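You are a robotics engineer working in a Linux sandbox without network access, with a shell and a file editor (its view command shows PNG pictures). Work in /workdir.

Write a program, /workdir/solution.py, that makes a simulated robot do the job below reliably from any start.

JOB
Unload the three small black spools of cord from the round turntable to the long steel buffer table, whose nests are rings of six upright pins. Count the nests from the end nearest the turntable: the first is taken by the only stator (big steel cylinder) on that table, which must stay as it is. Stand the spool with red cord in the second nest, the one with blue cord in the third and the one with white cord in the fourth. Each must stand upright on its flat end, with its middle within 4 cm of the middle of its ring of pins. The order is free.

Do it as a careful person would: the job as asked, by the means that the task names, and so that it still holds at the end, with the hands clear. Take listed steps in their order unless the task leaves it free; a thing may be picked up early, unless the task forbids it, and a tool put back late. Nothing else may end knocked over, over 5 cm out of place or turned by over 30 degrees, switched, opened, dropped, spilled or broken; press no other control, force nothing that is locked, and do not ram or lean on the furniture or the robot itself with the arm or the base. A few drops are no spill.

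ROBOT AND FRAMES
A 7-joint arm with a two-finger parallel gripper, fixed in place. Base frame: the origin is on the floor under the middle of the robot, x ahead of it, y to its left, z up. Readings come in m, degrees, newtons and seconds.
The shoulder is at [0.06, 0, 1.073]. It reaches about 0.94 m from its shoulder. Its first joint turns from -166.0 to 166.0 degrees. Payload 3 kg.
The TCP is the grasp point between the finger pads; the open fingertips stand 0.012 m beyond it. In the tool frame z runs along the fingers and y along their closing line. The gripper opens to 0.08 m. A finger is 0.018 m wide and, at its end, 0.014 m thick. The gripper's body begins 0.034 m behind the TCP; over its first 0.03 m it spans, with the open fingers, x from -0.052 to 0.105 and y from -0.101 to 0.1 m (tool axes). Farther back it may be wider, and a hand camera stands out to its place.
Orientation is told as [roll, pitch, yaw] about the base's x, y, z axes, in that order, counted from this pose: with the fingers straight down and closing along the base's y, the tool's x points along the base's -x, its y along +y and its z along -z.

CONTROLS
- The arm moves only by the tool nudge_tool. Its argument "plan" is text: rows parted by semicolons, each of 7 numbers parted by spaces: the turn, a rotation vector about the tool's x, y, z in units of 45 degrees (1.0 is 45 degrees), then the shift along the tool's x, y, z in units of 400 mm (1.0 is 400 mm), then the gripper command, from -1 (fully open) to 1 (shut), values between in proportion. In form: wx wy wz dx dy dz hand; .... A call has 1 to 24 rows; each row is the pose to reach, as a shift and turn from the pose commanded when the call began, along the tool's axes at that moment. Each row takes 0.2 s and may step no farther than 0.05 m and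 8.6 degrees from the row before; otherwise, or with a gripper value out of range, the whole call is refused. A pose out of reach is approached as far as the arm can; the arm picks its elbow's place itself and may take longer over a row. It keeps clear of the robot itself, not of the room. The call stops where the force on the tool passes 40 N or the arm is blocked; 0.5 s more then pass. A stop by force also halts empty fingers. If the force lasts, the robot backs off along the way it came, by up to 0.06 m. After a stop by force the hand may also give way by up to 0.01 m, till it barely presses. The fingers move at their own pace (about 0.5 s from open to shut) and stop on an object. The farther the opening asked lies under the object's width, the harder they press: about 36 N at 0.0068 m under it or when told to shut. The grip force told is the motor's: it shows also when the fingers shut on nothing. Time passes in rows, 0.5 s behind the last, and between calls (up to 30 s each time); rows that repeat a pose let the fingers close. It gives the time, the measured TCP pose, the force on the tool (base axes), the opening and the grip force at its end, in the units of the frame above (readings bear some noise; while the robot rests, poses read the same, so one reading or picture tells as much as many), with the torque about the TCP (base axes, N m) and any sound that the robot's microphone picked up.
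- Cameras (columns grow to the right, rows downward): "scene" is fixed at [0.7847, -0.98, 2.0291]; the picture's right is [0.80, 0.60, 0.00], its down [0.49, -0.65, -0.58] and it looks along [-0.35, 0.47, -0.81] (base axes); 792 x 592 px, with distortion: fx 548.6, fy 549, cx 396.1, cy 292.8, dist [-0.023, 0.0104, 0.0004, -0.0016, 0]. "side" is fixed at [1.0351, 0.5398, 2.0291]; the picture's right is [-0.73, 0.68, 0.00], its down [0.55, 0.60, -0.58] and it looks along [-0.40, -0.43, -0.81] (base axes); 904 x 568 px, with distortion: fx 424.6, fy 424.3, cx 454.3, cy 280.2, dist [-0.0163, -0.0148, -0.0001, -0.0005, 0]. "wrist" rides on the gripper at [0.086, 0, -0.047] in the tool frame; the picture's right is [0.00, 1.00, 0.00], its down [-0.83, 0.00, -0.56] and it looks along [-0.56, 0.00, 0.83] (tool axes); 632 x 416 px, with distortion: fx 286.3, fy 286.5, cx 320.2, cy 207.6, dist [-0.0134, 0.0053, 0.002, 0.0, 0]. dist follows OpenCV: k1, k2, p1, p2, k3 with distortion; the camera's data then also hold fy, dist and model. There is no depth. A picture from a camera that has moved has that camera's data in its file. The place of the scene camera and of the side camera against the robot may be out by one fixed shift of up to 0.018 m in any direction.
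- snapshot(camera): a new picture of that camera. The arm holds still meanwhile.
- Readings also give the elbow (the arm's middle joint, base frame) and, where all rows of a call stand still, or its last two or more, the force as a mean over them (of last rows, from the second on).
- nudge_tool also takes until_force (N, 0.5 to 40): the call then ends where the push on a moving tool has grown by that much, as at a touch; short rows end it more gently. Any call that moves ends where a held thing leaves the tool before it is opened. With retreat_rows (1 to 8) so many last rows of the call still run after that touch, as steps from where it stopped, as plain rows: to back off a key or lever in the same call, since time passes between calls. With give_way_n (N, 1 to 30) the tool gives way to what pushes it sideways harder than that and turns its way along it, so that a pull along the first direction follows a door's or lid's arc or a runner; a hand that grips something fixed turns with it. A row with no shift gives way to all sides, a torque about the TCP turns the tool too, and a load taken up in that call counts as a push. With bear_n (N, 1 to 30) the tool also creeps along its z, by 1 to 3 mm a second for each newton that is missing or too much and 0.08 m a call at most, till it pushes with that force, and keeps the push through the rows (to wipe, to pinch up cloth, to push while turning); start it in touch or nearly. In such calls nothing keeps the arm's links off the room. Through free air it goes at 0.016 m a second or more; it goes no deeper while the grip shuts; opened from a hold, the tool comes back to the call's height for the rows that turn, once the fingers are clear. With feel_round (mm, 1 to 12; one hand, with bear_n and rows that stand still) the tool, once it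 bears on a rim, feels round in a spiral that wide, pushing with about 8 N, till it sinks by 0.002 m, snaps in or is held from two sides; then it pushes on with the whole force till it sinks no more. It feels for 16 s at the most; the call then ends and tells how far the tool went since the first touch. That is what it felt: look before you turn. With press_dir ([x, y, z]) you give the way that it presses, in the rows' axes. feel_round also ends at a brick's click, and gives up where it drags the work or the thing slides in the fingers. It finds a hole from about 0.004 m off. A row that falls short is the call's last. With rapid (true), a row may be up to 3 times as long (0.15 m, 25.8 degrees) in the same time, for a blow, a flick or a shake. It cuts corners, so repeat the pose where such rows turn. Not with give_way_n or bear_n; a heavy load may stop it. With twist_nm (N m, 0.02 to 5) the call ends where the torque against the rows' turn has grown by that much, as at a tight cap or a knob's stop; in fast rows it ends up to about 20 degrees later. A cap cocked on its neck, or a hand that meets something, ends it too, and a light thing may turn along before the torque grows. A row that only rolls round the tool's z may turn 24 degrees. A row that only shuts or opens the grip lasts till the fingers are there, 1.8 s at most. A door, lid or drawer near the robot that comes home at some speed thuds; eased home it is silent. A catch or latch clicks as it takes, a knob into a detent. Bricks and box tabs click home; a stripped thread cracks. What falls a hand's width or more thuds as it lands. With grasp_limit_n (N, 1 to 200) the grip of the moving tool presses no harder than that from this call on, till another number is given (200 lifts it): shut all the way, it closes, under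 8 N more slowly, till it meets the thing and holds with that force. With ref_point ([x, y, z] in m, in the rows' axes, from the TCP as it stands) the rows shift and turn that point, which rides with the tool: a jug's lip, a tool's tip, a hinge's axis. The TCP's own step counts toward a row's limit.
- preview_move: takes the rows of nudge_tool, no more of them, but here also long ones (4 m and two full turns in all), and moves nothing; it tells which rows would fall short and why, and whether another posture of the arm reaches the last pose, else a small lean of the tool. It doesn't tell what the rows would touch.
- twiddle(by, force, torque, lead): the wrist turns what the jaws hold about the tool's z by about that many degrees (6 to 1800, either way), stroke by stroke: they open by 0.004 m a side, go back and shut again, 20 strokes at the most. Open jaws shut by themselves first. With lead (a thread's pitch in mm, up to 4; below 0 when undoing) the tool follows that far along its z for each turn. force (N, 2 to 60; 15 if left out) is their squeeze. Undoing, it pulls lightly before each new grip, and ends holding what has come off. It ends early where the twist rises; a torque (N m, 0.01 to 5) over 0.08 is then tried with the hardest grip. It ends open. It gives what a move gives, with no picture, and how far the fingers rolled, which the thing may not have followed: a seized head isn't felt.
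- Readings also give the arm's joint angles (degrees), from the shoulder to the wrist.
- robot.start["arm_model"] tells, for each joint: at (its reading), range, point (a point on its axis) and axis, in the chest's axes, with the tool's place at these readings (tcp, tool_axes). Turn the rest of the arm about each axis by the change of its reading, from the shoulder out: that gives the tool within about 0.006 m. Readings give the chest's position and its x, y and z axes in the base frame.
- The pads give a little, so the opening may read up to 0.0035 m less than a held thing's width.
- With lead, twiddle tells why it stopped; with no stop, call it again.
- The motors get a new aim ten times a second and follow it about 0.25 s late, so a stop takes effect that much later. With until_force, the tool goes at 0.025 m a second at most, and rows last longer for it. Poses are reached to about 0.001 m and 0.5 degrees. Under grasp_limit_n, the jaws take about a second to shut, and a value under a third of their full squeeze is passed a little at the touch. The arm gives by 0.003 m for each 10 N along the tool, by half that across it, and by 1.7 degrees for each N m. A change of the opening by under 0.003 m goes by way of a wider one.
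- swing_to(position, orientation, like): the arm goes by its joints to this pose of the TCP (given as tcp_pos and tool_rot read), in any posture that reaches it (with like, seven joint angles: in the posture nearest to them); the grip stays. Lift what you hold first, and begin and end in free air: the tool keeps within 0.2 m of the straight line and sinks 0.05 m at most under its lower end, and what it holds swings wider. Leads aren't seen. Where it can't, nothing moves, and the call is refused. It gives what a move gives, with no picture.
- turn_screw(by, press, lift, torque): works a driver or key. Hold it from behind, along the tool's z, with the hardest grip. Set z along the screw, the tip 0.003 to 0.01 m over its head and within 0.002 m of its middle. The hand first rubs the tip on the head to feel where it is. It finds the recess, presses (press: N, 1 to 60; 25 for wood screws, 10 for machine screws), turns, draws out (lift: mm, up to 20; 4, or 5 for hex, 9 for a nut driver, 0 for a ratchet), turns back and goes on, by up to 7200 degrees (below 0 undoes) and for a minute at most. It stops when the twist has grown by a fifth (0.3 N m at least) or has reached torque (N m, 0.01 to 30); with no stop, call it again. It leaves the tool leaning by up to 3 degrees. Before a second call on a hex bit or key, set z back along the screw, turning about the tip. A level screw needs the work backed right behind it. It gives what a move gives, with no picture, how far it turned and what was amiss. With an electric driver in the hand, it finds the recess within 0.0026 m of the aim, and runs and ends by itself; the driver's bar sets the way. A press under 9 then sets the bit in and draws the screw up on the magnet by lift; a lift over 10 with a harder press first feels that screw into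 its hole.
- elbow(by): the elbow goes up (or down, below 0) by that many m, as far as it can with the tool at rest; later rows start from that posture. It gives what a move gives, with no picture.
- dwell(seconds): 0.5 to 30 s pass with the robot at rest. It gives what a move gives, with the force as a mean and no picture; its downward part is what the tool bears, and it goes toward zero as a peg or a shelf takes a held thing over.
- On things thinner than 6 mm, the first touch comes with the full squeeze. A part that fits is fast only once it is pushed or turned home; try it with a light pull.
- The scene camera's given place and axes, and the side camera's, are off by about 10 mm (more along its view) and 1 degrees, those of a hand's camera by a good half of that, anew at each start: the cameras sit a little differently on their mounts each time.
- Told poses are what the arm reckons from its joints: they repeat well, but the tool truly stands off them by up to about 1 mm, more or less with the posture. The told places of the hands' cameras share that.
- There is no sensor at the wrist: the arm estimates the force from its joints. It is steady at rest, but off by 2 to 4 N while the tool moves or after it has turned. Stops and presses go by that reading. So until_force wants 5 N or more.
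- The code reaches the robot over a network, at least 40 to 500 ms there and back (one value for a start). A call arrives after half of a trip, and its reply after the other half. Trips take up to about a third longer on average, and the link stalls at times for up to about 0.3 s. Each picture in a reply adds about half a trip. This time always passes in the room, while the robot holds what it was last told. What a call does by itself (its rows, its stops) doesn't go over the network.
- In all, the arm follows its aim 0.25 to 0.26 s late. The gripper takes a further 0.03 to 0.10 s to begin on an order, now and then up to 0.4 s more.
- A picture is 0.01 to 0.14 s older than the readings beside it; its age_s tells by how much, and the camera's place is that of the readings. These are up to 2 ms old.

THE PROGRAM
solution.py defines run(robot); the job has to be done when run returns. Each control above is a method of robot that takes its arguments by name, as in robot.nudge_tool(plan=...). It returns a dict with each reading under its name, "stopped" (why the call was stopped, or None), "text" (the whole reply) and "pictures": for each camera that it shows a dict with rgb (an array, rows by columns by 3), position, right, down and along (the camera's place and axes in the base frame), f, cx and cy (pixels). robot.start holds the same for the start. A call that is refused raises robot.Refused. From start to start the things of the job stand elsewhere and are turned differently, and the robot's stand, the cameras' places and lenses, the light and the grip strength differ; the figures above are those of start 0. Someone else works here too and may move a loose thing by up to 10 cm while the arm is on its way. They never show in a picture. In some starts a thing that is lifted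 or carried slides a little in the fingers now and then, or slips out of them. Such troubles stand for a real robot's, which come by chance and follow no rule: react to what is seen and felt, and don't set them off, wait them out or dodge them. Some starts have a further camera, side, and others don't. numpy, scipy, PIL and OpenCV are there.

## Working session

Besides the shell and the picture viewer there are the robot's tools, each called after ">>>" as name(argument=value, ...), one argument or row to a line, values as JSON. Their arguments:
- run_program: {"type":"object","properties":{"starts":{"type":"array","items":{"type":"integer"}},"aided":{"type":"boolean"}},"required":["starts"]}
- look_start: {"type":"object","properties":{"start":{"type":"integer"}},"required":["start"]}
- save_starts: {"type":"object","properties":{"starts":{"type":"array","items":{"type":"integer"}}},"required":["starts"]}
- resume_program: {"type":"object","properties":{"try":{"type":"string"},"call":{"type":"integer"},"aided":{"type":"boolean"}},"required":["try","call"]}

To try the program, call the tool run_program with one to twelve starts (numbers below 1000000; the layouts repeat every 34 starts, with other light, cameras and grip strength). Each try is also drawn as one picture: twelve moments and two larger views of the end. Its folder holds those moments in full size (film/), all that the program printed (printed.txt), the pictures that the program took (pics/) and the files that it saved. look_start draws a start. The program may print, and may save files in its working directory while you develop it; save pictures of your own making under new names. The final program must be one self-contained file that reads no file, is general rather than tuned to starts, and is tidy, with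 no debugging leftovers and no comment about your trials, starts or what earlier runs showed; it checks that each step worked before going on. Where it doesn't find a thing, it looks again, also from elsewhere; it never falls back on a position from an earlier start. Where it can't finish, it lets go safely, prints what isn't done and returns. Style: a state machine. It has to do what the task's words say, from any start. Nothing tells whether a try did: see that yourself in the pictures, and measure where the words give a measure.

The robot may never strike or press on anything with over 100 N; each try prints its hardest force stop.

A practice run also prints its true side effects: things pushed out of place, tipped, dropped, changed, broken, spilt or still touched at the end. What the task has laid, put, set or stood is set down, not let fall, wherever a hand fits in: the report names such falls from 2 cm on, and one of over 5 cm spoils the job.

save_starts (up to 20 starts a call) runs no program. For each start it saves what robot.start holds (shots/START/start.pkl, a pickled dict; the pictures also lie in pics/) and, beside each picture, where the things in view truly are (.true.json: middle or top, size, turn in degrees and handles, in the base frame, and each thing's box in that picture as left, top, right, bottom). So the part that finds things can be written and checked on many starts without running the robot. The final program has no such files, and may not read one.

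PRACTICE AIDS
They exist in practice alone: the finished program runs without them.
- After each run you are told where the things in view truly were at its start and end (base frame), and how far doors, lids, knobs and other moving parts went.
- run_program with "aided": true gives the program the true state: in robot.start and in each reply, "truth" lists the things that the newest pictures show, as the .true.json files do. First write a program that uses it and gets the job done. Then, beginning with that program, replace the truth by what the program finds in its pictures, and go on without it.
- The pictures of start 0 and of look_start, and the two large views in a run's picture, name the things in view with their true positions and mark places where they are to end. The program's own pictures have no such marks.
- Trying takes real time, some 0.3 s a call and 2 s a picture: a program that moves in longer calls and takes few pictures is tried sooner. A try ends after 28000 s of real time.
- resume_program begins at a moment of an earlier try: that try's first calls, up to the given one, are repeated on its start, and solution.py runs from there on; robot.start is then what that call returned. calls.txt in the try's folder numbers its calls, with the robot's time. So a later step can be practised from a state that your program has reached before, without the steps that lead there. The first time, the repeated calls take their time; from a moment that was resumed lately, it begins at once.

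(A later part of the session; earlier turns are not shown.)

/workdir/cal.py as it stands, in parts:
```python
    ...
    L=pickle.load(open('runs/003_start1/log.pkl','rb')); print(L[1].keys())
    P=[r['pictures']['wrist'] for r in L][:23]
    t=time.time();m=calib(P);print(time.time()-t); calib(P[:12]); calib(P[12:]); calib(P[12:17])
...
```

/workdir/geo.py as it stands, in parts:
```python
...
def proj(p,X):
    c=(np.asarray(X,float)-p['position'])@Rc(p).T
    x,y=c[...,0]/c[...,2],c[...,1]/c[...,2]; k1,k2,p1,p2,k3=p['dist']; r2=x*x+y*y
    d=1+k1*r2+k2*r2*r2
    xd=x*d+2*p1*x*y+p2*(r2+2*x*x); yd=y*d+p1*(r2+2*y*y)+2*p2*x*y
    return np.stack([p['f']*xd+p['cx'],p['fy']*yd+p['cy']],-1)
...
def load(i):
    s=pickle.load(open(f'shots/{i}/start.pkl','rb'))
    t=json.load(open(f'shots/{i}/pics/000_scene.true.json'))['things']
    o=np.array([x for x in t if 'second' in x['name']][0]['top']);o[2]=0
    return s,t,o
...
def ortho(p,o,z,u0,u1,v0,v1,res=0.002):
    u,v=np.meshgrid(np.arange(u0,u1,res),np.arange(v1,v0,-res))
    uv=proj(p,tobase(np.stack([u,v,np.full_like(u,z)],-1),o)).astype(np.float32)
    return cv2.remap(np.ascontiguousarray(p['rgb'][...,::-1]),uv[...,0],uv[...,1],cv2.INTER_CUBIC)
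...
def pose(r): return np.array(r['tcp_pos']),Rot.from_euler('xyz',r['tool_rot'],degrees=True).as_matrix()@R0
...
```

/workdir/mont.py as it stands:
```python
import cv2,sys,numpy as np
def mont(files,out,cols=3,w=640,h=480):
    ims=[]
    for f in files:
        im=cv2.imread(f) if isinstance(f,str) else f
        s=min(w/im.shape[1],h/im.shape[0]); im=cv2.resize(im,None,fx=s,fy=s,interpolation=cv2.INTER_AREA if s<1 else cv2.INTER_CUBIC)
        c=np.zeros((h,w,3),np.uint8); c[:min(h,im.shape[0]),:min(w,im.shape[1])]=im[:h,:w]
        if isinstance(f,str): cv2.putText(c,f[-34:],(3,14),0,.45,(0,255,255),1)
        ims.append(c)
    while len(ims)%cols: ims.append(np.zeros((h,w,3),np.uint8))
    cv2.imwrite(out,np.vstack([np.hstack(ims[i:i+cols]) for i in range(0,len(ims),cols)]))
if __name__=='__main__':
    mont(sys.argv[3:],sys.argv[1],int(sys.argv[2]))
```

View /workdir/v/a.png

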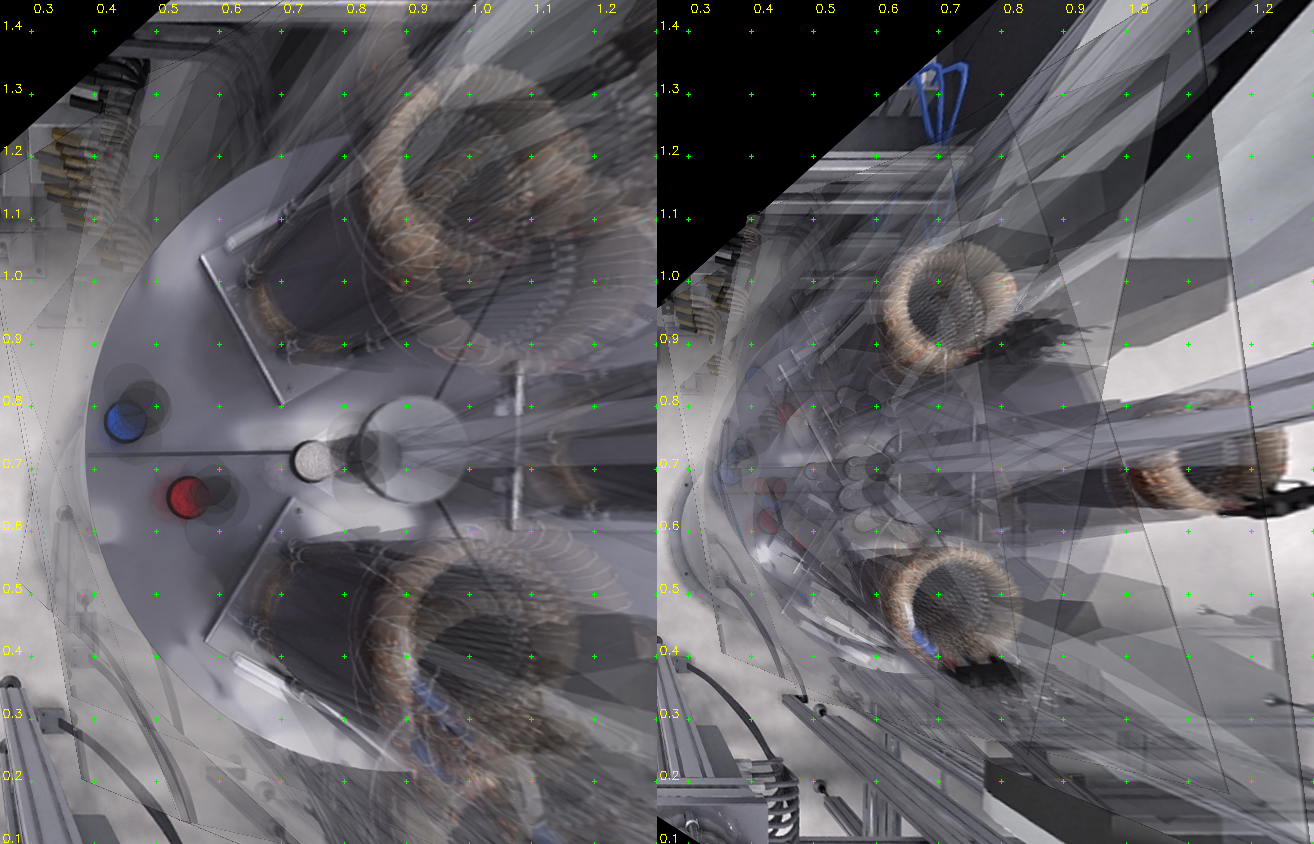

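```bash
cd /workdir; cat >> geo.py <<'E'
def grid(im,u0,v1,res):
    for a in np.arange(-1.5,2,.1):
        x=int(round((a-u0)/res)); y=int(round((v1-a)/res))
        cv2.putText(im,'%.1f'%a,(x+2,12),0,.4,(0,255,255),1); cv2.putText(im,'%.1f'%a,(2,y-2),0,.4,(0,255,255),1)
        for b in np.arange(-1,2,.1): cv2.drawMarker(im,(x,int(round((v1-b)/res))),(0,255,0),0,5)
    return im
E
python3 - <<'E' 2>/dev/null
from geo import *
P=pickle.load(open('cal1.pkl','rb')); s,t,o=load(1)
ims=[]
for p in P:
    p['rgb']=p['rgb'].copy(); p['rgb'][300:,:210]=0;p['rgb'][300:,430:]=0
for zz in (1.0,1.022):
    st=np.array([ortho(p,o,zz,-.85,.55,-.2,.2,.0009) for p in P[:12]]).astype(np.float32); st[st.sum(-1)==0]=np.nan
    ims.append(grid(np.nan_to_num(np.nanmedian(st,0)*2.6-90).clip(0,255).astype(np.uint8),-.85,.2,.0009))
cv2.imwrite('v/a.png',np.vstack(ims))
E
```

```text
(no output)
```

View /workdir/v/a.png

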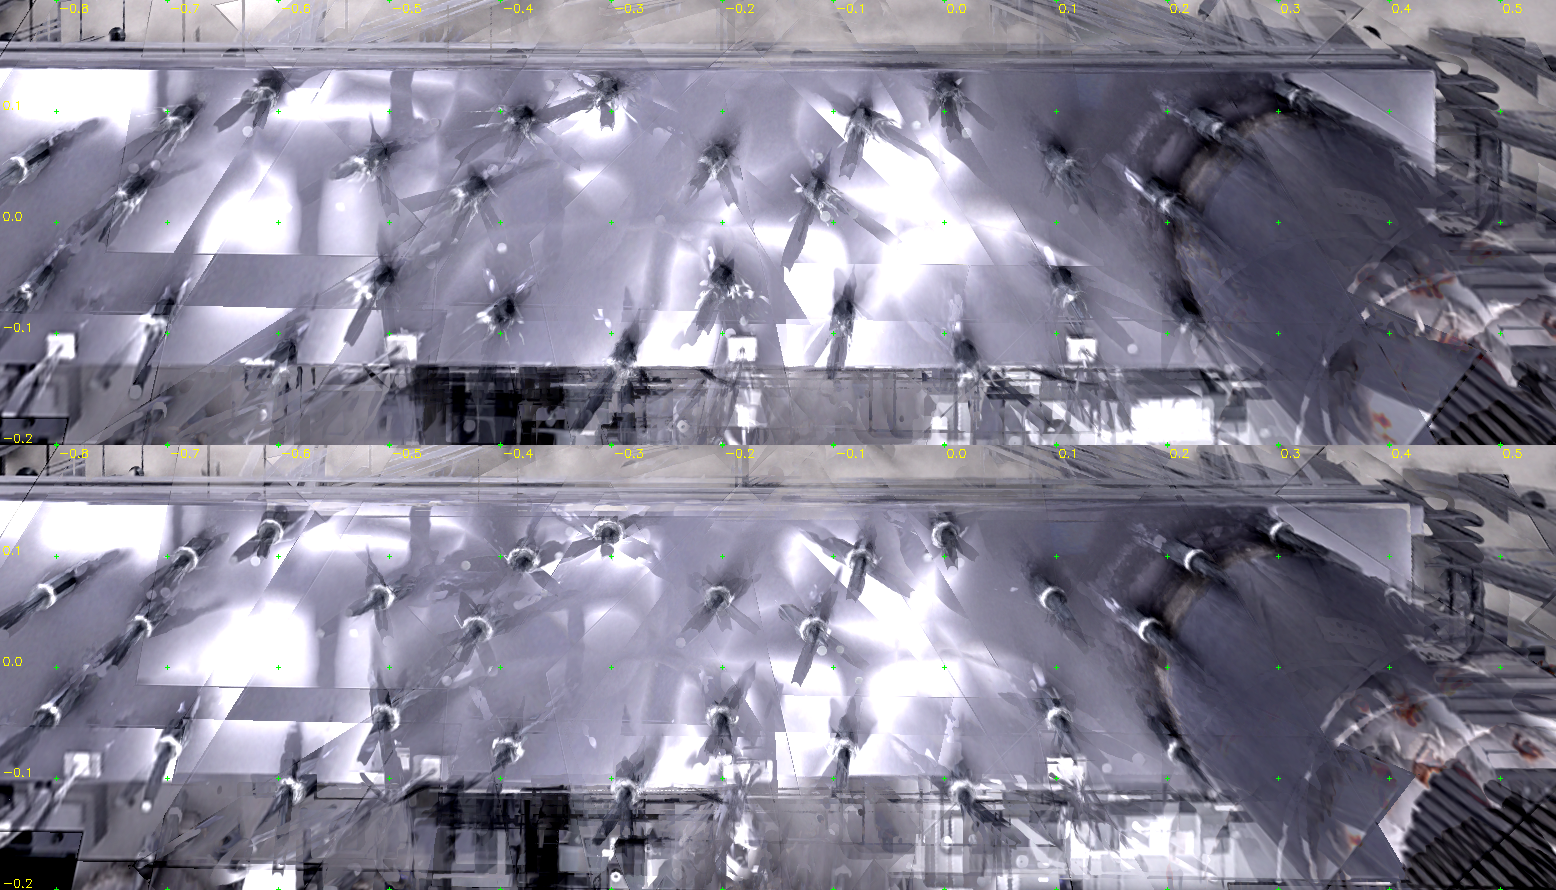

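```bash
cd /workdir; python3 - <<'E' 2>/dev/null
from geo import *
from mont import mont
C=[]
for i in range(40):
    s,t,o=load(i); p,R=pose(s)
    for c in ('scene','side'):
        q=s['pictures'][c]; d=q['position']-p; C.append((np.degrees(np.arctan2(d[1],d[0])),q['f']/np.linalg.norm(d),np.degrees(np.arcsin(d[2]/np.linalg.norm(d))),i,c))
C.sort(); ims=[]
for a,sc,el,i,c in C[:5]+C[-3:]:
    s,t,o=load(i); p,R=pose(s); q=s['pictures'][c]
    m=proj(q,p+[0,0,.09]); k=420/(sc*.36); M=np.array([[k,0,210-k*m[0]],[0,k,210-k*m[1]]])
    im=cv2.warpAffine(q['rgb'][...,::-1].copy(),M,(420,420),flags=cv2.INTER_CUBIC)
    for x in [(0,.04,0),(0,-.04,0),(.086,0,-.047)]: cv2.circle(im,tuple((M@np.r_[proj(q,p+R@x),1]).astype(int).tolist()),2,(0,0,255),-1)
    cv2.polylines(im,[np.array([M@np.r_[proj(q,p+R@x),1] for x in [(-.052,-.1,-.034),(.105,-.1,-.034),(.105,.1,-.034),(-.052,.1,-.034)]]).astype(np.int32)],True,(0,255,0))
    cv2.putText(im,'%d az%.0f el%.0f'%(i,a,el),(3,14),0,.5,(0,255,255)); ims.append(im)
mont(ims,'v/a.png',4,420,420)
E
```

```text
(no output)
```

View /workdir/v/a.png

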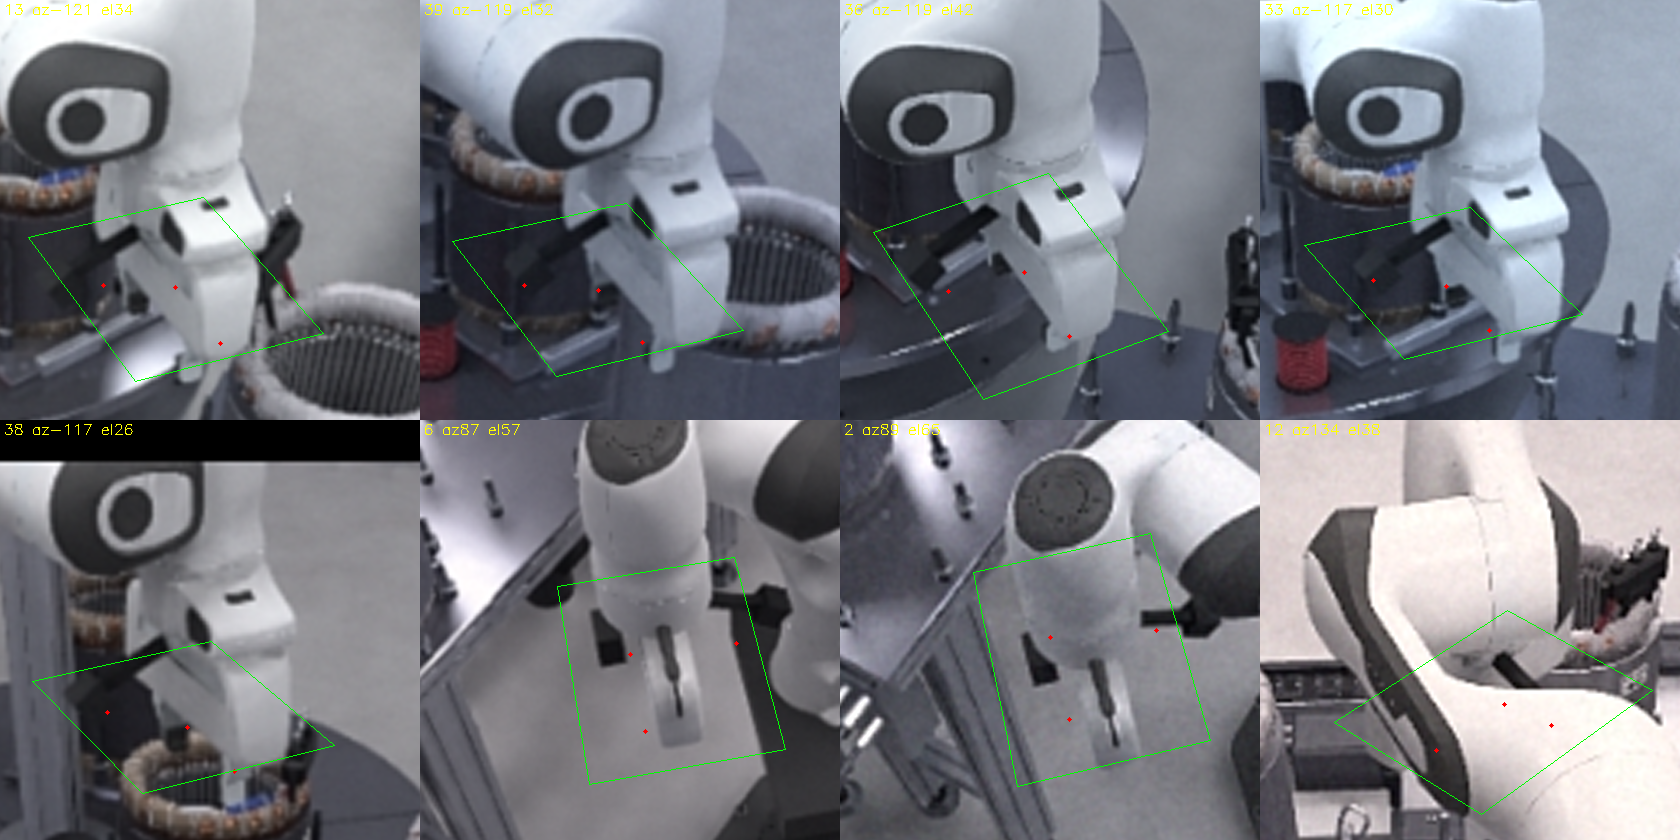

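```bash
cd /workdir; mkdir -p src; cat > src/a_head.py <<'E'
"""Unload three spools of cord from the turntable into the nests of the buffer table.

The hand camera surveys the cell, a small planner picks for each spool a lean of the hand that
is in reach and clear of the stators and pins, and a state machine (class Job) does the work.
Lengths are in metres and angles in degrees, in the base frame unless said otherwise.
"""
from collections import namedtuple

import cv2
import numpy as np
from scipy import ndimage, optimize, signal
from scipy.spatial.transform import Rotation

NEST_OF = {"red": 2, "blue": 3, "white": 4}

# Dimensions of the equipment.
SPOOL_RADIUS, SPOOL_HEIGHT, FLANGE, CORD_RADIUS = 0.035, 0.078, 0.006, 0.031
TURNTABLE_Z, TURNTABLE_RADIUS, COLUMN_RADIUS = 0.80, 0.51, 0.045
STATOR_RADIUS, STATOR_HEIGHT = 0.108, 0.304
TABLE_Z, NEST_PITCH, PIN_HEIGHT = 1.00, 0.305, 0.062
# The upright posts round a nest's middle: along the table towards its first nest, and to the left.
PINS = np.array([[0.099, 0.059], [0.001, 0.119], [-0.076, 0.094], [-0.118, 0.032],
                 [-0.091, -0.078], [0.017, -0.117], [0.104, -0.047]])

UP = np.array([0.0, 0.0, 1.0])
SHOULDER = np.array([0.06, 0.0])
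OPEN, SHUT = -1, 1
TRAVEL_Z = TABLE_Z + STATOR_HEIGHT + SPOOL_HEIGHT + 0.04
TRAVEL_REACH = 0.46


def heading(angle):
    """Level unit vector(s) at this angle from the x axis."""
    angle = np.radians(angle)
    return np.stack([np.cos(angle), np.sin(angle)], -1)


def angle_of(vector):
    return np.degrees(np.arctan2(vector[1], vector[0]))


def at_height(xy, z):
    xy = np.asarray(xy, float)[..., :2]
    return np.concatenate([xy, np.full(xy.shape[:-1] + (1,), z)], -1)


def length(vector):
    return np.linalg.norm(vector, axis=-1)


E
cat > src/c_motion.py <<'E'
# ---------------------------------------------------------------- poses and planning

class Pose(namedtuple("Pose", "position yaw lean")):
    """A tool pose with a level closing line.

    yaw is the way the hand camera faces; a positive lean swings the fingers that way.
    """

    @classmethod
    def polar(cls, bearing, reach, z, twist=0.0, lean=0.0):
        return cls(at_height(SHOULDER + reach * heading(bearing), z), bearing + twist, lean)

    def as_polar(self):
        out = self.position[:2] - SHOULDER
        bearing = angle_of(out)
        twist = (self.yaw - bearing + 135) % 360 - 135  # the range of the last joint
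        return np.array([bearing, length(out), self.position[2], twist, self.lean])

    @property
    def axes(self):
        (cy, sy), (cl, sl) = heading(self.yaw), heading(self.lean)
        return np.array([[-cy * cl, -sy, cy * sl], [-sy * cl, cy, sy * sl], [-sl, 0.0, -cl]])

    def raised(self, height):
        return self._replace(position=self.position + height * UP)

    def backed(self, distance):
        return self._replace(position=self.position - distance * self.axes[:, 2])

    def drawn_in(self, z=TRAVEL_Z):
        """The same hand attitude, near the robot and high up."""
        bearing, reach, _, twist, lean = self.as_polar()
        return Pose.polar(bearing, min(reach, TRAVEL_REACH), z, twist, lean)

    def towards(self, other, share):
        """A pose on the way to another: straight when near, else round the shoulder."""
        pose = Pose.polar(*(self.as_polar() * (1 - share) + other.as_polar() * share))
        if length(other.position - self.position) < 0.2:
            pose = pose._replace(position=self.position * (1 - share) + other.position * share)
        return pose


class Planner:
    """Judges tool poses by the arm's reach and by its room among upright cylinders."""

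    # Balls (x, y, z, radius; tool frame) that cover fingers, body, camera and wrist.
    HAND = np.array([(0, y, 0.002, 0.011) for y in (-0.046, 0.046)]
                    + [(0, y, -0.02, 0.014) for y in (-0.054, 0.054)]
                    + [(0, y, z, 0.03) for y in (-0.075, -0.04, 0, 0.04, 0.075) for z in (-0.06, -0.085)]
                    + [(0, y, -0.05, 0.02) for y in (-0.085, 0.085)]
                    + [(0, 0, z, 0.052) for z in (-0.13, -0.18, -0.24)]
                    + [(0, 0.085, -0.12, 0.02), (0, -0.06, -0.125, 0.035), (-0.033, 0, -0.06, 0.025),
                       (0.093, 0, -0.058, 0.028), (0.06, 0, -0.085, 0.018)])
    AMPLE_ROOM, AMPLE_REACH, AMPLE_ANGLE = 0.045, 0.025, 15.0

    def __init__(self, start):
        model = start["arm_model"]
        chest, turn = np.array(start["chest position"]), np.array(start["chest axes"])
        self.rest = np.radians(model["at"])
        self.limits = np.radians(model["range"])
        self.points = chest + np.array(model["point"]) @ turn
        self.directions = np.array(model["axis"]) @ turn
        self.tcp = chest + np.array(model["tcp"]) @ turn
        self.tool = Rotation.from_matrix((np.array(model["tool_axes"]) @ turn).T)
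        self.span = length(self.points[3] - self.points[1]) + length(self.points[5] - self.points[3])

    def forward(self, joints):
        """Joint points, joint axes, TCP and tool rotation for rows of joint angles (radians)."""
        turn, shift = Rotation.identity(len(joints)), np.zeros((len(joints), 3))
        points, axes = [], []
        for point, axis, change in zip(self.points, self.directions, (joints - self.rest).T):
            points.append(turn.apply(point) + shift)
            axes.append(turn.apply(axis))
            turn = turn * Rotation.from_rotvec(np.outer(change, axis))
            shift = points[-1] - turn.apply(point)
        return np.stack(points, 1), np.stack(axes, 1), turn.apply(self.tcp) + shift, turn * self.tool

    def postures(self, poses):
        """Elbow-up joint angles for the poses, and by how much each pose is missed."""
        goal = np.array([pose.position for pose in poses])
        goal_turn = Rotation.from_matrix([pose.axes for pose in poses])
        polar = np.array([pose.as_polar() for pose in poses])
        joints = np.tile(np.radians([0.0, 15, 0, 100, 0, 65, 0]), (len(poses), 1))
        joints[:, 0], joints[:, 6] = np.radians(polar[:, 0]), -np.radians(polar[:, 3])
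        for _ in range(25):
            points, axes, tcp, turn = self.forward(joints)
            error = np.hstack([goal - tcp, 0.3 * (goal_turn * turn.inv()).as_rotvec()])
            rates = np.concatenate([np.cross(axes, tcp[:, None] - points), 0.3 * axes], 2)
            rates[:, 2] = 0
            normal = rates @ rates.transpose(0, 2, 1) + 2e-4 * np.eye(7)
            joints += np.clip(np.linalg.solve(normal, rates @ error[..., None])[..., 0], -0.3, 0.3)
        return joints, length(error)

    def margins(self, poses, obstacles):
        """For each pose: room to the obstacles (x, y, radius, top), spare reach, spare joint angle."""
        joints, missed = self.postures(poses)
        points, axes, _, _ = self.forward(joints)
        elbow, wrist = points[:, 3], points[:, 5]
        arm = [wrist + side * 0.07 * axes[:, 5] for side in (-1, 0, 1)]
        arm += [wrist + share * (elbow - wrist) for share in (0.25, 0.5, 0.75, 1.0)]
        hand = np.array([pose.position + self.HAND[:, :3] @ pose.axes.T for pose in poses])
        balls = np.concatenate([hand, np.stack(arm, 1)], 1)[:, :, None]
        radii = np.r_[self.HAND[:, 3], [0.06] * 3, [0.1] * 4][:, None]
        obstacles = np.array(obstacles)
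        beside = np.maximum(length(balls[..., :2] - obstacles[:, :2]) - obstacles[:, 2], 0)
        above = np.maximum(balls[..., 2] - obstacles[:, 3], 0)
        room = (np.hypot(beside, above) - radii).min((1, 2))
        reach = np.where(missed < 0.001, self.span - length(wrist - points[:, 1]), -missed)
        angle = np.minimum(joints - self.limits[:, 0], self.limits[:, 1] - joints).min(1)
        return room, reach, np.degrees(angle)

    def costs(self, paths, obstacles):
        """How tight each of these equally long lists of poses is; infinite where it can't be done."""
        margins = self.margins([pose for path in paths for pose in path], obstacles)
        room, reach, angle = (margin.reshape(len(paths), -1).min(1) for margin in margins)
        cost = (4 * np.maximum(1 - room / self.AMPLE_ROOM, 0) ** 2
                + 3 * np.maximum(1 - reach / self.AMPLE_REACH, 0) ** 2
                + np.maximum(1 - angle / self.AMPLE_ANGLE, 0) ** 2)
        return np.where((room > 0) & (reach > 0) & (angle > 2), cost, np.inf)


def grip_pose(xy, floor, twist, lean):
    """The pose that grips the upper end of a standing spool, as deep as the gripper's body lets it."""
    cos, sin = heading(abs(lean))
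    depth = min(0.022, (0.028 - SPOOL_RADIUS * sin) / cos)
    return Pose(at_height(xy, floor + SPOOL_HEIGHT - depth), angle_of(xy - SHOULDER) + twist, lean)


def way_in(grip):
    """The poses from the travel height down to a gripping pose."""
    over = grip.backed(0.11).raised(0.04)
    return [over.drawn_in(), over, grip]


def plan_transfer(planner, source, target, obstacles):
    """Gripping poses of equal lean at two places (xy, floor), or None if there are none."""
    best, best_cost = None, np.inf
    facing_out, facing_in = np.arange(-90, 91, 15), np.arange(100, 201, 10)
    options = [(lean, facing_out, 0) for lean in (0, 10, 20)]
    options += [(-lean, facing_in, 180) for lean in (10, 20, 30, 35, 40, 45)]
    for lean, twists, straight in options:
        cost, grips = (lean / 45) ** 2 + straight / 900, []
        for xy, floor in (source, target):
            if cost >= best_cost:
                break
            ways = [way_in(grip_pose(xy, floor, twist, lean)) for twist in twists]
            paths = [[high.towards(over, share) for share in (0, 0.4, 0.6, 0.8)]
                     + [over, over.towards(grip, 0.5), grip.raised(0.025), grip] for high, over, grip in ways]
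            costs = planner.costs(paths, obstacles) + 0.4 * ((twists - straight) / 90) ** 2
            cost += costs.min()
            grips.append(ways[costs.argmin()][-1])
        if cost < best_cost:
            best, best_cost = grips, cost
    return best


# ---------------------------------------------------------------- moving

class Arm:
    """Turns poses into rows for nudge_tool and keeps the latest readings."""

    def __init__(self, robot):
        self.robot = robot
        self.readings = robot.start
        self.hand = OPEN

    @property
    def pose(self):
        _, pitch, yaw = self.readings["tool_rot"]
        return Pose(np.array(self.readings["tcp_pos"]), yaw, -pitch)

    @property
    def gap(self):
        return self.readings["finger_gap"]

    def follow(self, poses, **options):
        """One call with a row for each pose. Returns why it was stopped, or None."""
        turn = Rotation.from_euler("xyz", self.readings["tool_rot"], degrees=True)
        axes = turn.as_matrix() @ np.diag([-1.0, 1.0, -1.0])
        rows = []
        for pose in poses:
            twist = Rotation.from_matrix(axes.T @ pose.axes).as_rotvec(degrees=True) / 45
            shift = (pose.position - self.pose.position) @ axes / 0.4
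            rows.append(" ".join(f"{value:.5f}" for value in (*twist, *shift, self.hand)))
        self.readings = self.robot.nudge_tool(plan="; ".join(rows), **options)
        return self.readings["stopped"]

    def move(self, goal, step=0.04):
        """Go to a pose with a soft start and end. Returns why it was stopped, or None."""
        start = self.pose
        probes = [start.towards(goal, share) for share in np.linspace(0, 1, 11)]
        count = 10 * max(max(length(b.position - a.position) / step, np.hypot(b.yaw - a.yaw, b.lean - a.lean) / 7)
                         for a, b in zip(probes, probes[1:]))
        shares = np.cumsum([0.4] + [1.0] * int(count + 0.2) + [0.4])
        poses = [start.towards(goal, share) for share in shares / shares[-1]]
        for first in range(0, len(poses), 24):
            stopped = self.follow(poses[first:first + 24])
            if stopped:
                return stopped
        return None

    def set_hand(self, command):
        self.hand = command
        self.readings = self.robot.nudge_tool(plan="; ".join([f"0 0 0 0 0 0 {command}"] * 4))

    def lower_to_touch(self, depth):
        """Sink slowly by at most this depth. Returns whether something was touched."""
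        start = self.pose
        return bool(self.follow([start.raised(-depth * k / 24) for k in range(1, 25)], until_force=6))


E
cat > src/x_aided.py <<'E'
import pickle
SURVEY = [(-95, .42, 1.42, 25, -10), (-65, .36, 1.42, 0, 0), (-40, .46, 1.42, -25, -15), (-25, .36, 1.46, 15, 0),
          (20, .36, 1.46, -35, 0), (40, .42, 1.42, 25, 0), (80, .42, 1.42, -25, 0)]
def run(robot):
    arm=Arm(robot); pl=Planner(robot.start); log=[]
    T=robot.start['truth']
    o=np.array([x for x in T if 'second' in x['name']][0]['top'][:2]); eu,ev=heading(45),heading(135)
    room=lambda u,v:o+u*eu+v*ev
    st=np.array([x for x in T if 'stator' in x['name']][0]['centre'][:2])
    nests={k:room(-.305*(k-2),0) for k in (1,2,3,4,5)}
    fixed=[(*st,.115,1.304),(*room(.9,.723),.045,1.6),(*room(.9,.723),.51,.8)]
    for c in (room(.75,.465),room(.75,.98)): fixed+=[(*c,.13,.96),(*c,.11,1.11)]
    for n in nests.values(): fixed+=[(*(n+a*eu+b*ev),.01,1.062) for a,b in PINS]
    def spools(r): return [x for x in r['truth'] if 'spool' in x['name']]
    def snap(tag):
        r=robot.snapshot(camera='wrist'); log.append((tag,r['truth'],arm.readings['text'])); pickle.dump(log,open('log.pkl','wb')); return r
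    def say(tag,i=None):
        r=arm.readings; s=spools(r)
        print(tag,r['time_s'],r['stopped'],r['tcp_pos'],r['tool_rot'],'F',r['ft_force'],'gap',r['finger_gap'],r['grasp_force'],r['joint angles'],[l for l in r['text'].split('\n') if 'sound' in l or 'heard' in l],[(x['centre'],x['tilt']) for x in s if length(np.array(x['centre'])-r['tcp_pos'])<.1])
    arm.move(arm.pose.raised(TRAVEL_Z-arm.pose.position[2]))
    for v in SURVEY: arm.move(Pose.polar(*v)); snap('survey')
    tc=room(.9,.723); b=angle_of(tc-SHOULDER)
    for d in (-22,22):
        arm.move(Pose(at_height(tc-.5*heading(b+d),1.22),b+d*.8,0)); r=snap('spools')
    pos=[np.array(x['centre'][:2]) for x in spools(r)]
    print(pos)
    for i,col in enumerate(NEST_OF):
        for attempt in range(3):
            obs=fixed+[(*p,.035,(.878 if j>i else 1.078)) for j,p in enumerate(pos) if j!=i]
            plan=plan_transfer(pl,(pos[i],.8),(nests[NEST_OF[col]],1.0),obs)
            print(col,'plan',[np.round(p.as_polar(),3).tolist() for p in plan],np.round(pl.margins(plan,obs),3).tolist())
            g,t=plan; high,over,_=way_in(g)
            arm.move(high); arm.move(over); r=snap('over '+col); say('over')
            arm.move(over.towards(g,.5)); r=snap('hover '+col); say('hover')
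            new=[np.array(x['centre'][:2]) for x in spools(r)]
            if len(new)==3:
                moved=[length(a-b) for a,b in zip(new,pos)]; pos=new
                if max(moved)>.003: print('MOVED',moved)
                if moved[i]>.003: arm.move(over); continue
            break
        arm.move(g,.015); say('at')
        arm.set_hand(SHUT); say('shut'); snap('shut '+col)
        arm.move(g.raised(.025),.015); say('up')
        arm.move(over); say('over'); 
        arm.move(high); say('high')
        high,over,_=way_in(t)
        arm.move(high); say('high2'); arm.move(over); say('over2'); snap('held '+col)
        if arm.gap<.03:
            print('LOST',spools(snap('lost'))); arm.set_hand(OPEN); arm.move(high); continue
        arm.move(t.raised(.025),.02); say('pre')
        print(arm.lower_to_touch(.04)); say('touch')
        arm.set_hand(OPEN); say('open')
        arm.move(over,.02); say('out'); r=snap('placed '+col); arm.move(high)
        pos[i]=nests[NEST_OF[col]]
        if len(spools(r))==3: pos[i]=np.array(spools(r)[i]['centre'][:2])
E
cat src/a_head.py src/c_motion.py src/x_aided.py > solution.py
cat > tplan.py <<'E'
from solution import *
import geo,time
for k in range(34):
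    s,T,o=geo.load(k); o=o[:2]; pl=Planner(s); eu,ev=heading(45),heading(135)
    room=lambda u,v:o+u*eu+v*ev
    st=np.array([x for x in T if 'stator' in x['name']][0]['centre'][:2])
    nests={k:room(-.305*(k-2),0) for k in (1,2,3,4,5)}
    fixed=[(*st,.115,1.304),(*room(.9,.723),.045,1.6),(*room(.9,.723),.51,.8)]
    for c in (room(.75,.465),room(.75,.98)): fixed+=[(*c,.13,.96),(*c,.11,1.11)]
    for n in nests.values(): fixed+=[(*(n+a*eu+b*ev),.01,1.062) for a,b in PINS]
    pos=[np.array(x['centre'][:2]) for x in T if 'spool' in x['name']]; out='%2d'%k; t=time.time()
    for i,col in enumerate(NEST_OF):
        obs=fixed+[(*p,.035,(.878 if j>i else 1.078)) for j,p in enumerate(pos) if j!=i]
        plan=plan_transfer(pl,(pos[i],.8),(nests[NEST_OF[col]],1.0),obs); pos[i]=nests[NEST_OF[col]]
        if plan is None: out+=' | NONE'; continue
        m=pl.margins(plan,obs)
        out+=' | L%d tw %d %d room %d %d reach %d'%(plan[0].lean,round(plan[0].as_polar()[3]),round(plan[1].as_polar()[3]),*(m[0]*1000),min(m[1])*1000)
    print(out,'%.1fs'%(time.time()-t))
E
python3 tplan.py
```

```text
 0 | L-45 tw 130 180 room 25 28 reach 141 | L-20 tw 180 180 room 48 34 reach 91 | L-45 tw 150 180 room 25 31 reach 13 3.1s
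 1 | L0 tw 0 15 room 42 32 reach 227 | L0 tw 0 45 room 42 32 reach 162 | L-20 tw 140 170 room 25 36 reach 52 3.0s
 2 | L20 tw 0 90 room 21 15 reach 221 | L0 tw 0 -15 room 42 31 reach 219 | L-30 tw 180 170 room 24 32 reach 39 3.0s
 3 | L0 tw -15 45 room 42 33 reach 95 | L0 tw 0 -15 room 42 29 reach 159 | L-35 tw 170 140 room 24 33 reach 27 2.6s
 4 | L0 tw -30 -45 room 27 32 reach 148 | L0 tw 0 -15 room 42 31 reach 139 | L-45 tw 140 140 room 5 34 reach 22 2.2s
 5 | L20 tw 0 -45 room 23 15 reach 120 | L-20 tw 150 180 room 41 35 reach 52 | L-30 tw 180 160 room 53 32 reach 36 2.7s
 6 | L0 tw -15 45 room 39 31 reach 185 | L-10 tw 190 140 room 43 35 reach 59 | L-30 tw 160 170 room 23 33 reach 27 2.6s
 7 | L10 tw 0 -45 room 31 27 reach 162 | L0 tw 0 -15 room 42 30 reach 48 | L-10 tw 180 160 room 43 37 reach 24 2.4s
 8 | L-20 tw 150 190 room 33 30 reach 82 | L-20 tw 190 190 room 39 34 reach 71 | L-45 tw 160 140 room 19 35 reach 6 3.4s
 9 | L0 tw -30 30 room 42 31 reach 140 | L0 tw 0 -15 room 42 30 reach 113 | L-20 tw 180 170 room 48 37 reach 28 2.6s
10 | L0 tw 0 0 room 42 31 reach 98 | L-10 tw 190 140 room 36 37 reach 33 | L-30 tw 170 170 room 37 32 reach 27 2.0s
11 | L0 tw 0 15 room 38 32 reach 229 | L0 tw 0 45 room 42 32 reach 162 | L-20 tw 130 170 room 37 36 reach 53 2.5s
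12 | L0 tw -30 -45 room 40 31 reach 136 | L0 tw 0 -15 room 42 31 reach 115 | L-20 tw 140 170 room 31 36 reach 29 2.1s
13 | L20 tw -15 90 room 22 15 reach 210 | L0 tw 0 -15 room 42 31 reach 181 | L-30 tw 190 170 room 11 32 reach 22 3.2s
14 | L0 tw 0 0 room 42 31 reach 186 | L0 tw 0 -15 room 42 31 reach 69 | L-20 tw 180 170 room 48 36 reach 31 2.5s
15 | L10 tw 0 90 room 43 24 reach 242 | L0 tw 0 -15 room 42 31 reach 225 | L-10 tw 150 160 room 37 35 reach 46 4.2s
16 | L0 tw 15 45 room 24 31 reach 192 | L0 tw 0 45 room 42 32 reach 45 | L-30 tw 160 170 room 25 33 reach 32 3.3s
17 | L10 tw 0 90 room 43 18 reach 178 | L0 tw 0 -15 room 42 31 reach 139 | L-40 tw 150 140 room 20 34 reach 38 3.1s
18 | L0 tw -75 0 room 30 31 reach 46 | L20 tw 0 -15 room 48 22 reach 33 | L-20 tw 180 160 room 48 36 reach 37 2.4s
19 | L20 tw 15 90 room 20 13 reach 173 | L0 tw 0 -15 room 42 31 reach 139 | L20 tw 30 15 room 31 21 reach 12 2.7s
20 | L0 tw 60 -45 room 33 31 reach 146 | L0 tw 0 -15 room 42 31 reach 155 | L-30 tw 170 170 room 21 32 reach 38 2.0s
21 | L10 tw 0 90 room 21 22 reach 178 | L0 tw 0 -15 room 42 31 reach 139 | L-20 tw 180 160 room 32 36 reach 49 2.2s
22 | L0 tw -30 45 room 38 31 reach 124 | L0 tw 0 45 room 42 32 reach 103 | L-30 tw 180 170 room 24 33 reach 20 1.8s
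23 | L10 tw -15 90 room 43 28 reach 118 | L0 tw 0 -15 room 42 29 reach 101 | L-35 tw 180 140 room 23 33 reach 24 2.6s
24 | L10 tw 0 90 room 42 22 reach 177 | L0 tw 0 -15 room 42 31 reach 139 | L-20 tw 190 160 room 28 36 reach 49 2.5s
25 | L10 tw -30 -45 room 28 27 reach 72 | L0 tw 0 -15 room 42 30 reach 46 | L-40 tw 140 140 room 38 35 reach 20 2.6s
26 | L0 tw -60 15 room 28 32 reach 208 | L0 tw 0 45 room 42 32 reach 162 | L-20 tw 180 170 room 48 36 reach 52 2.2s
27 | L20 tw 0 -45 room 19 22 reach 163 | L-45 tw 180 120 room 42 36 reach 63 | L-30 tw 180 170 room 44 33 reach 19 2.7s
28 | L0 tw -15 0 room 42 31 reach 58 | L0 tw 0 -15 room 42 31 reach 72 | L-40 tw 170 140 room 34 34 reach 21 2.0s
29 | L0 tw -30 -45 room 42 31 reach 112 | L0 tw 0 -15 room 42 31 reach 200 | L-20 tw 140 170 room 32 36 reach 26 2.1s
30 | L-20 tw 170 190 room 45 23 reach 124 | L-10 tw 110 140 room 41 37 reach 35 | L-20 tw 170 170 room 32 36 reach 27 2.8s
31 | L0 tw 30 15 room 37 32 reach 229 | L0 tw 0 45 room 42 32 reach 162 | L-20 tw 190 170 room 23 36 reach 52 2.1s
32 | L0 tw -30 0 room 32 31 reach 92 | L0 tw 0 -15 room 42 31 reach 101 | L-20 tw 180 170 room 48 36 reach 37 1.8s
33 | L0 tw 15 0 room 33 31 reach 153 | L0 tw 0 -15 room 42 31 reach 59 | L-20 tw 180 170 room 48 36 reach 37 1.7s
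```

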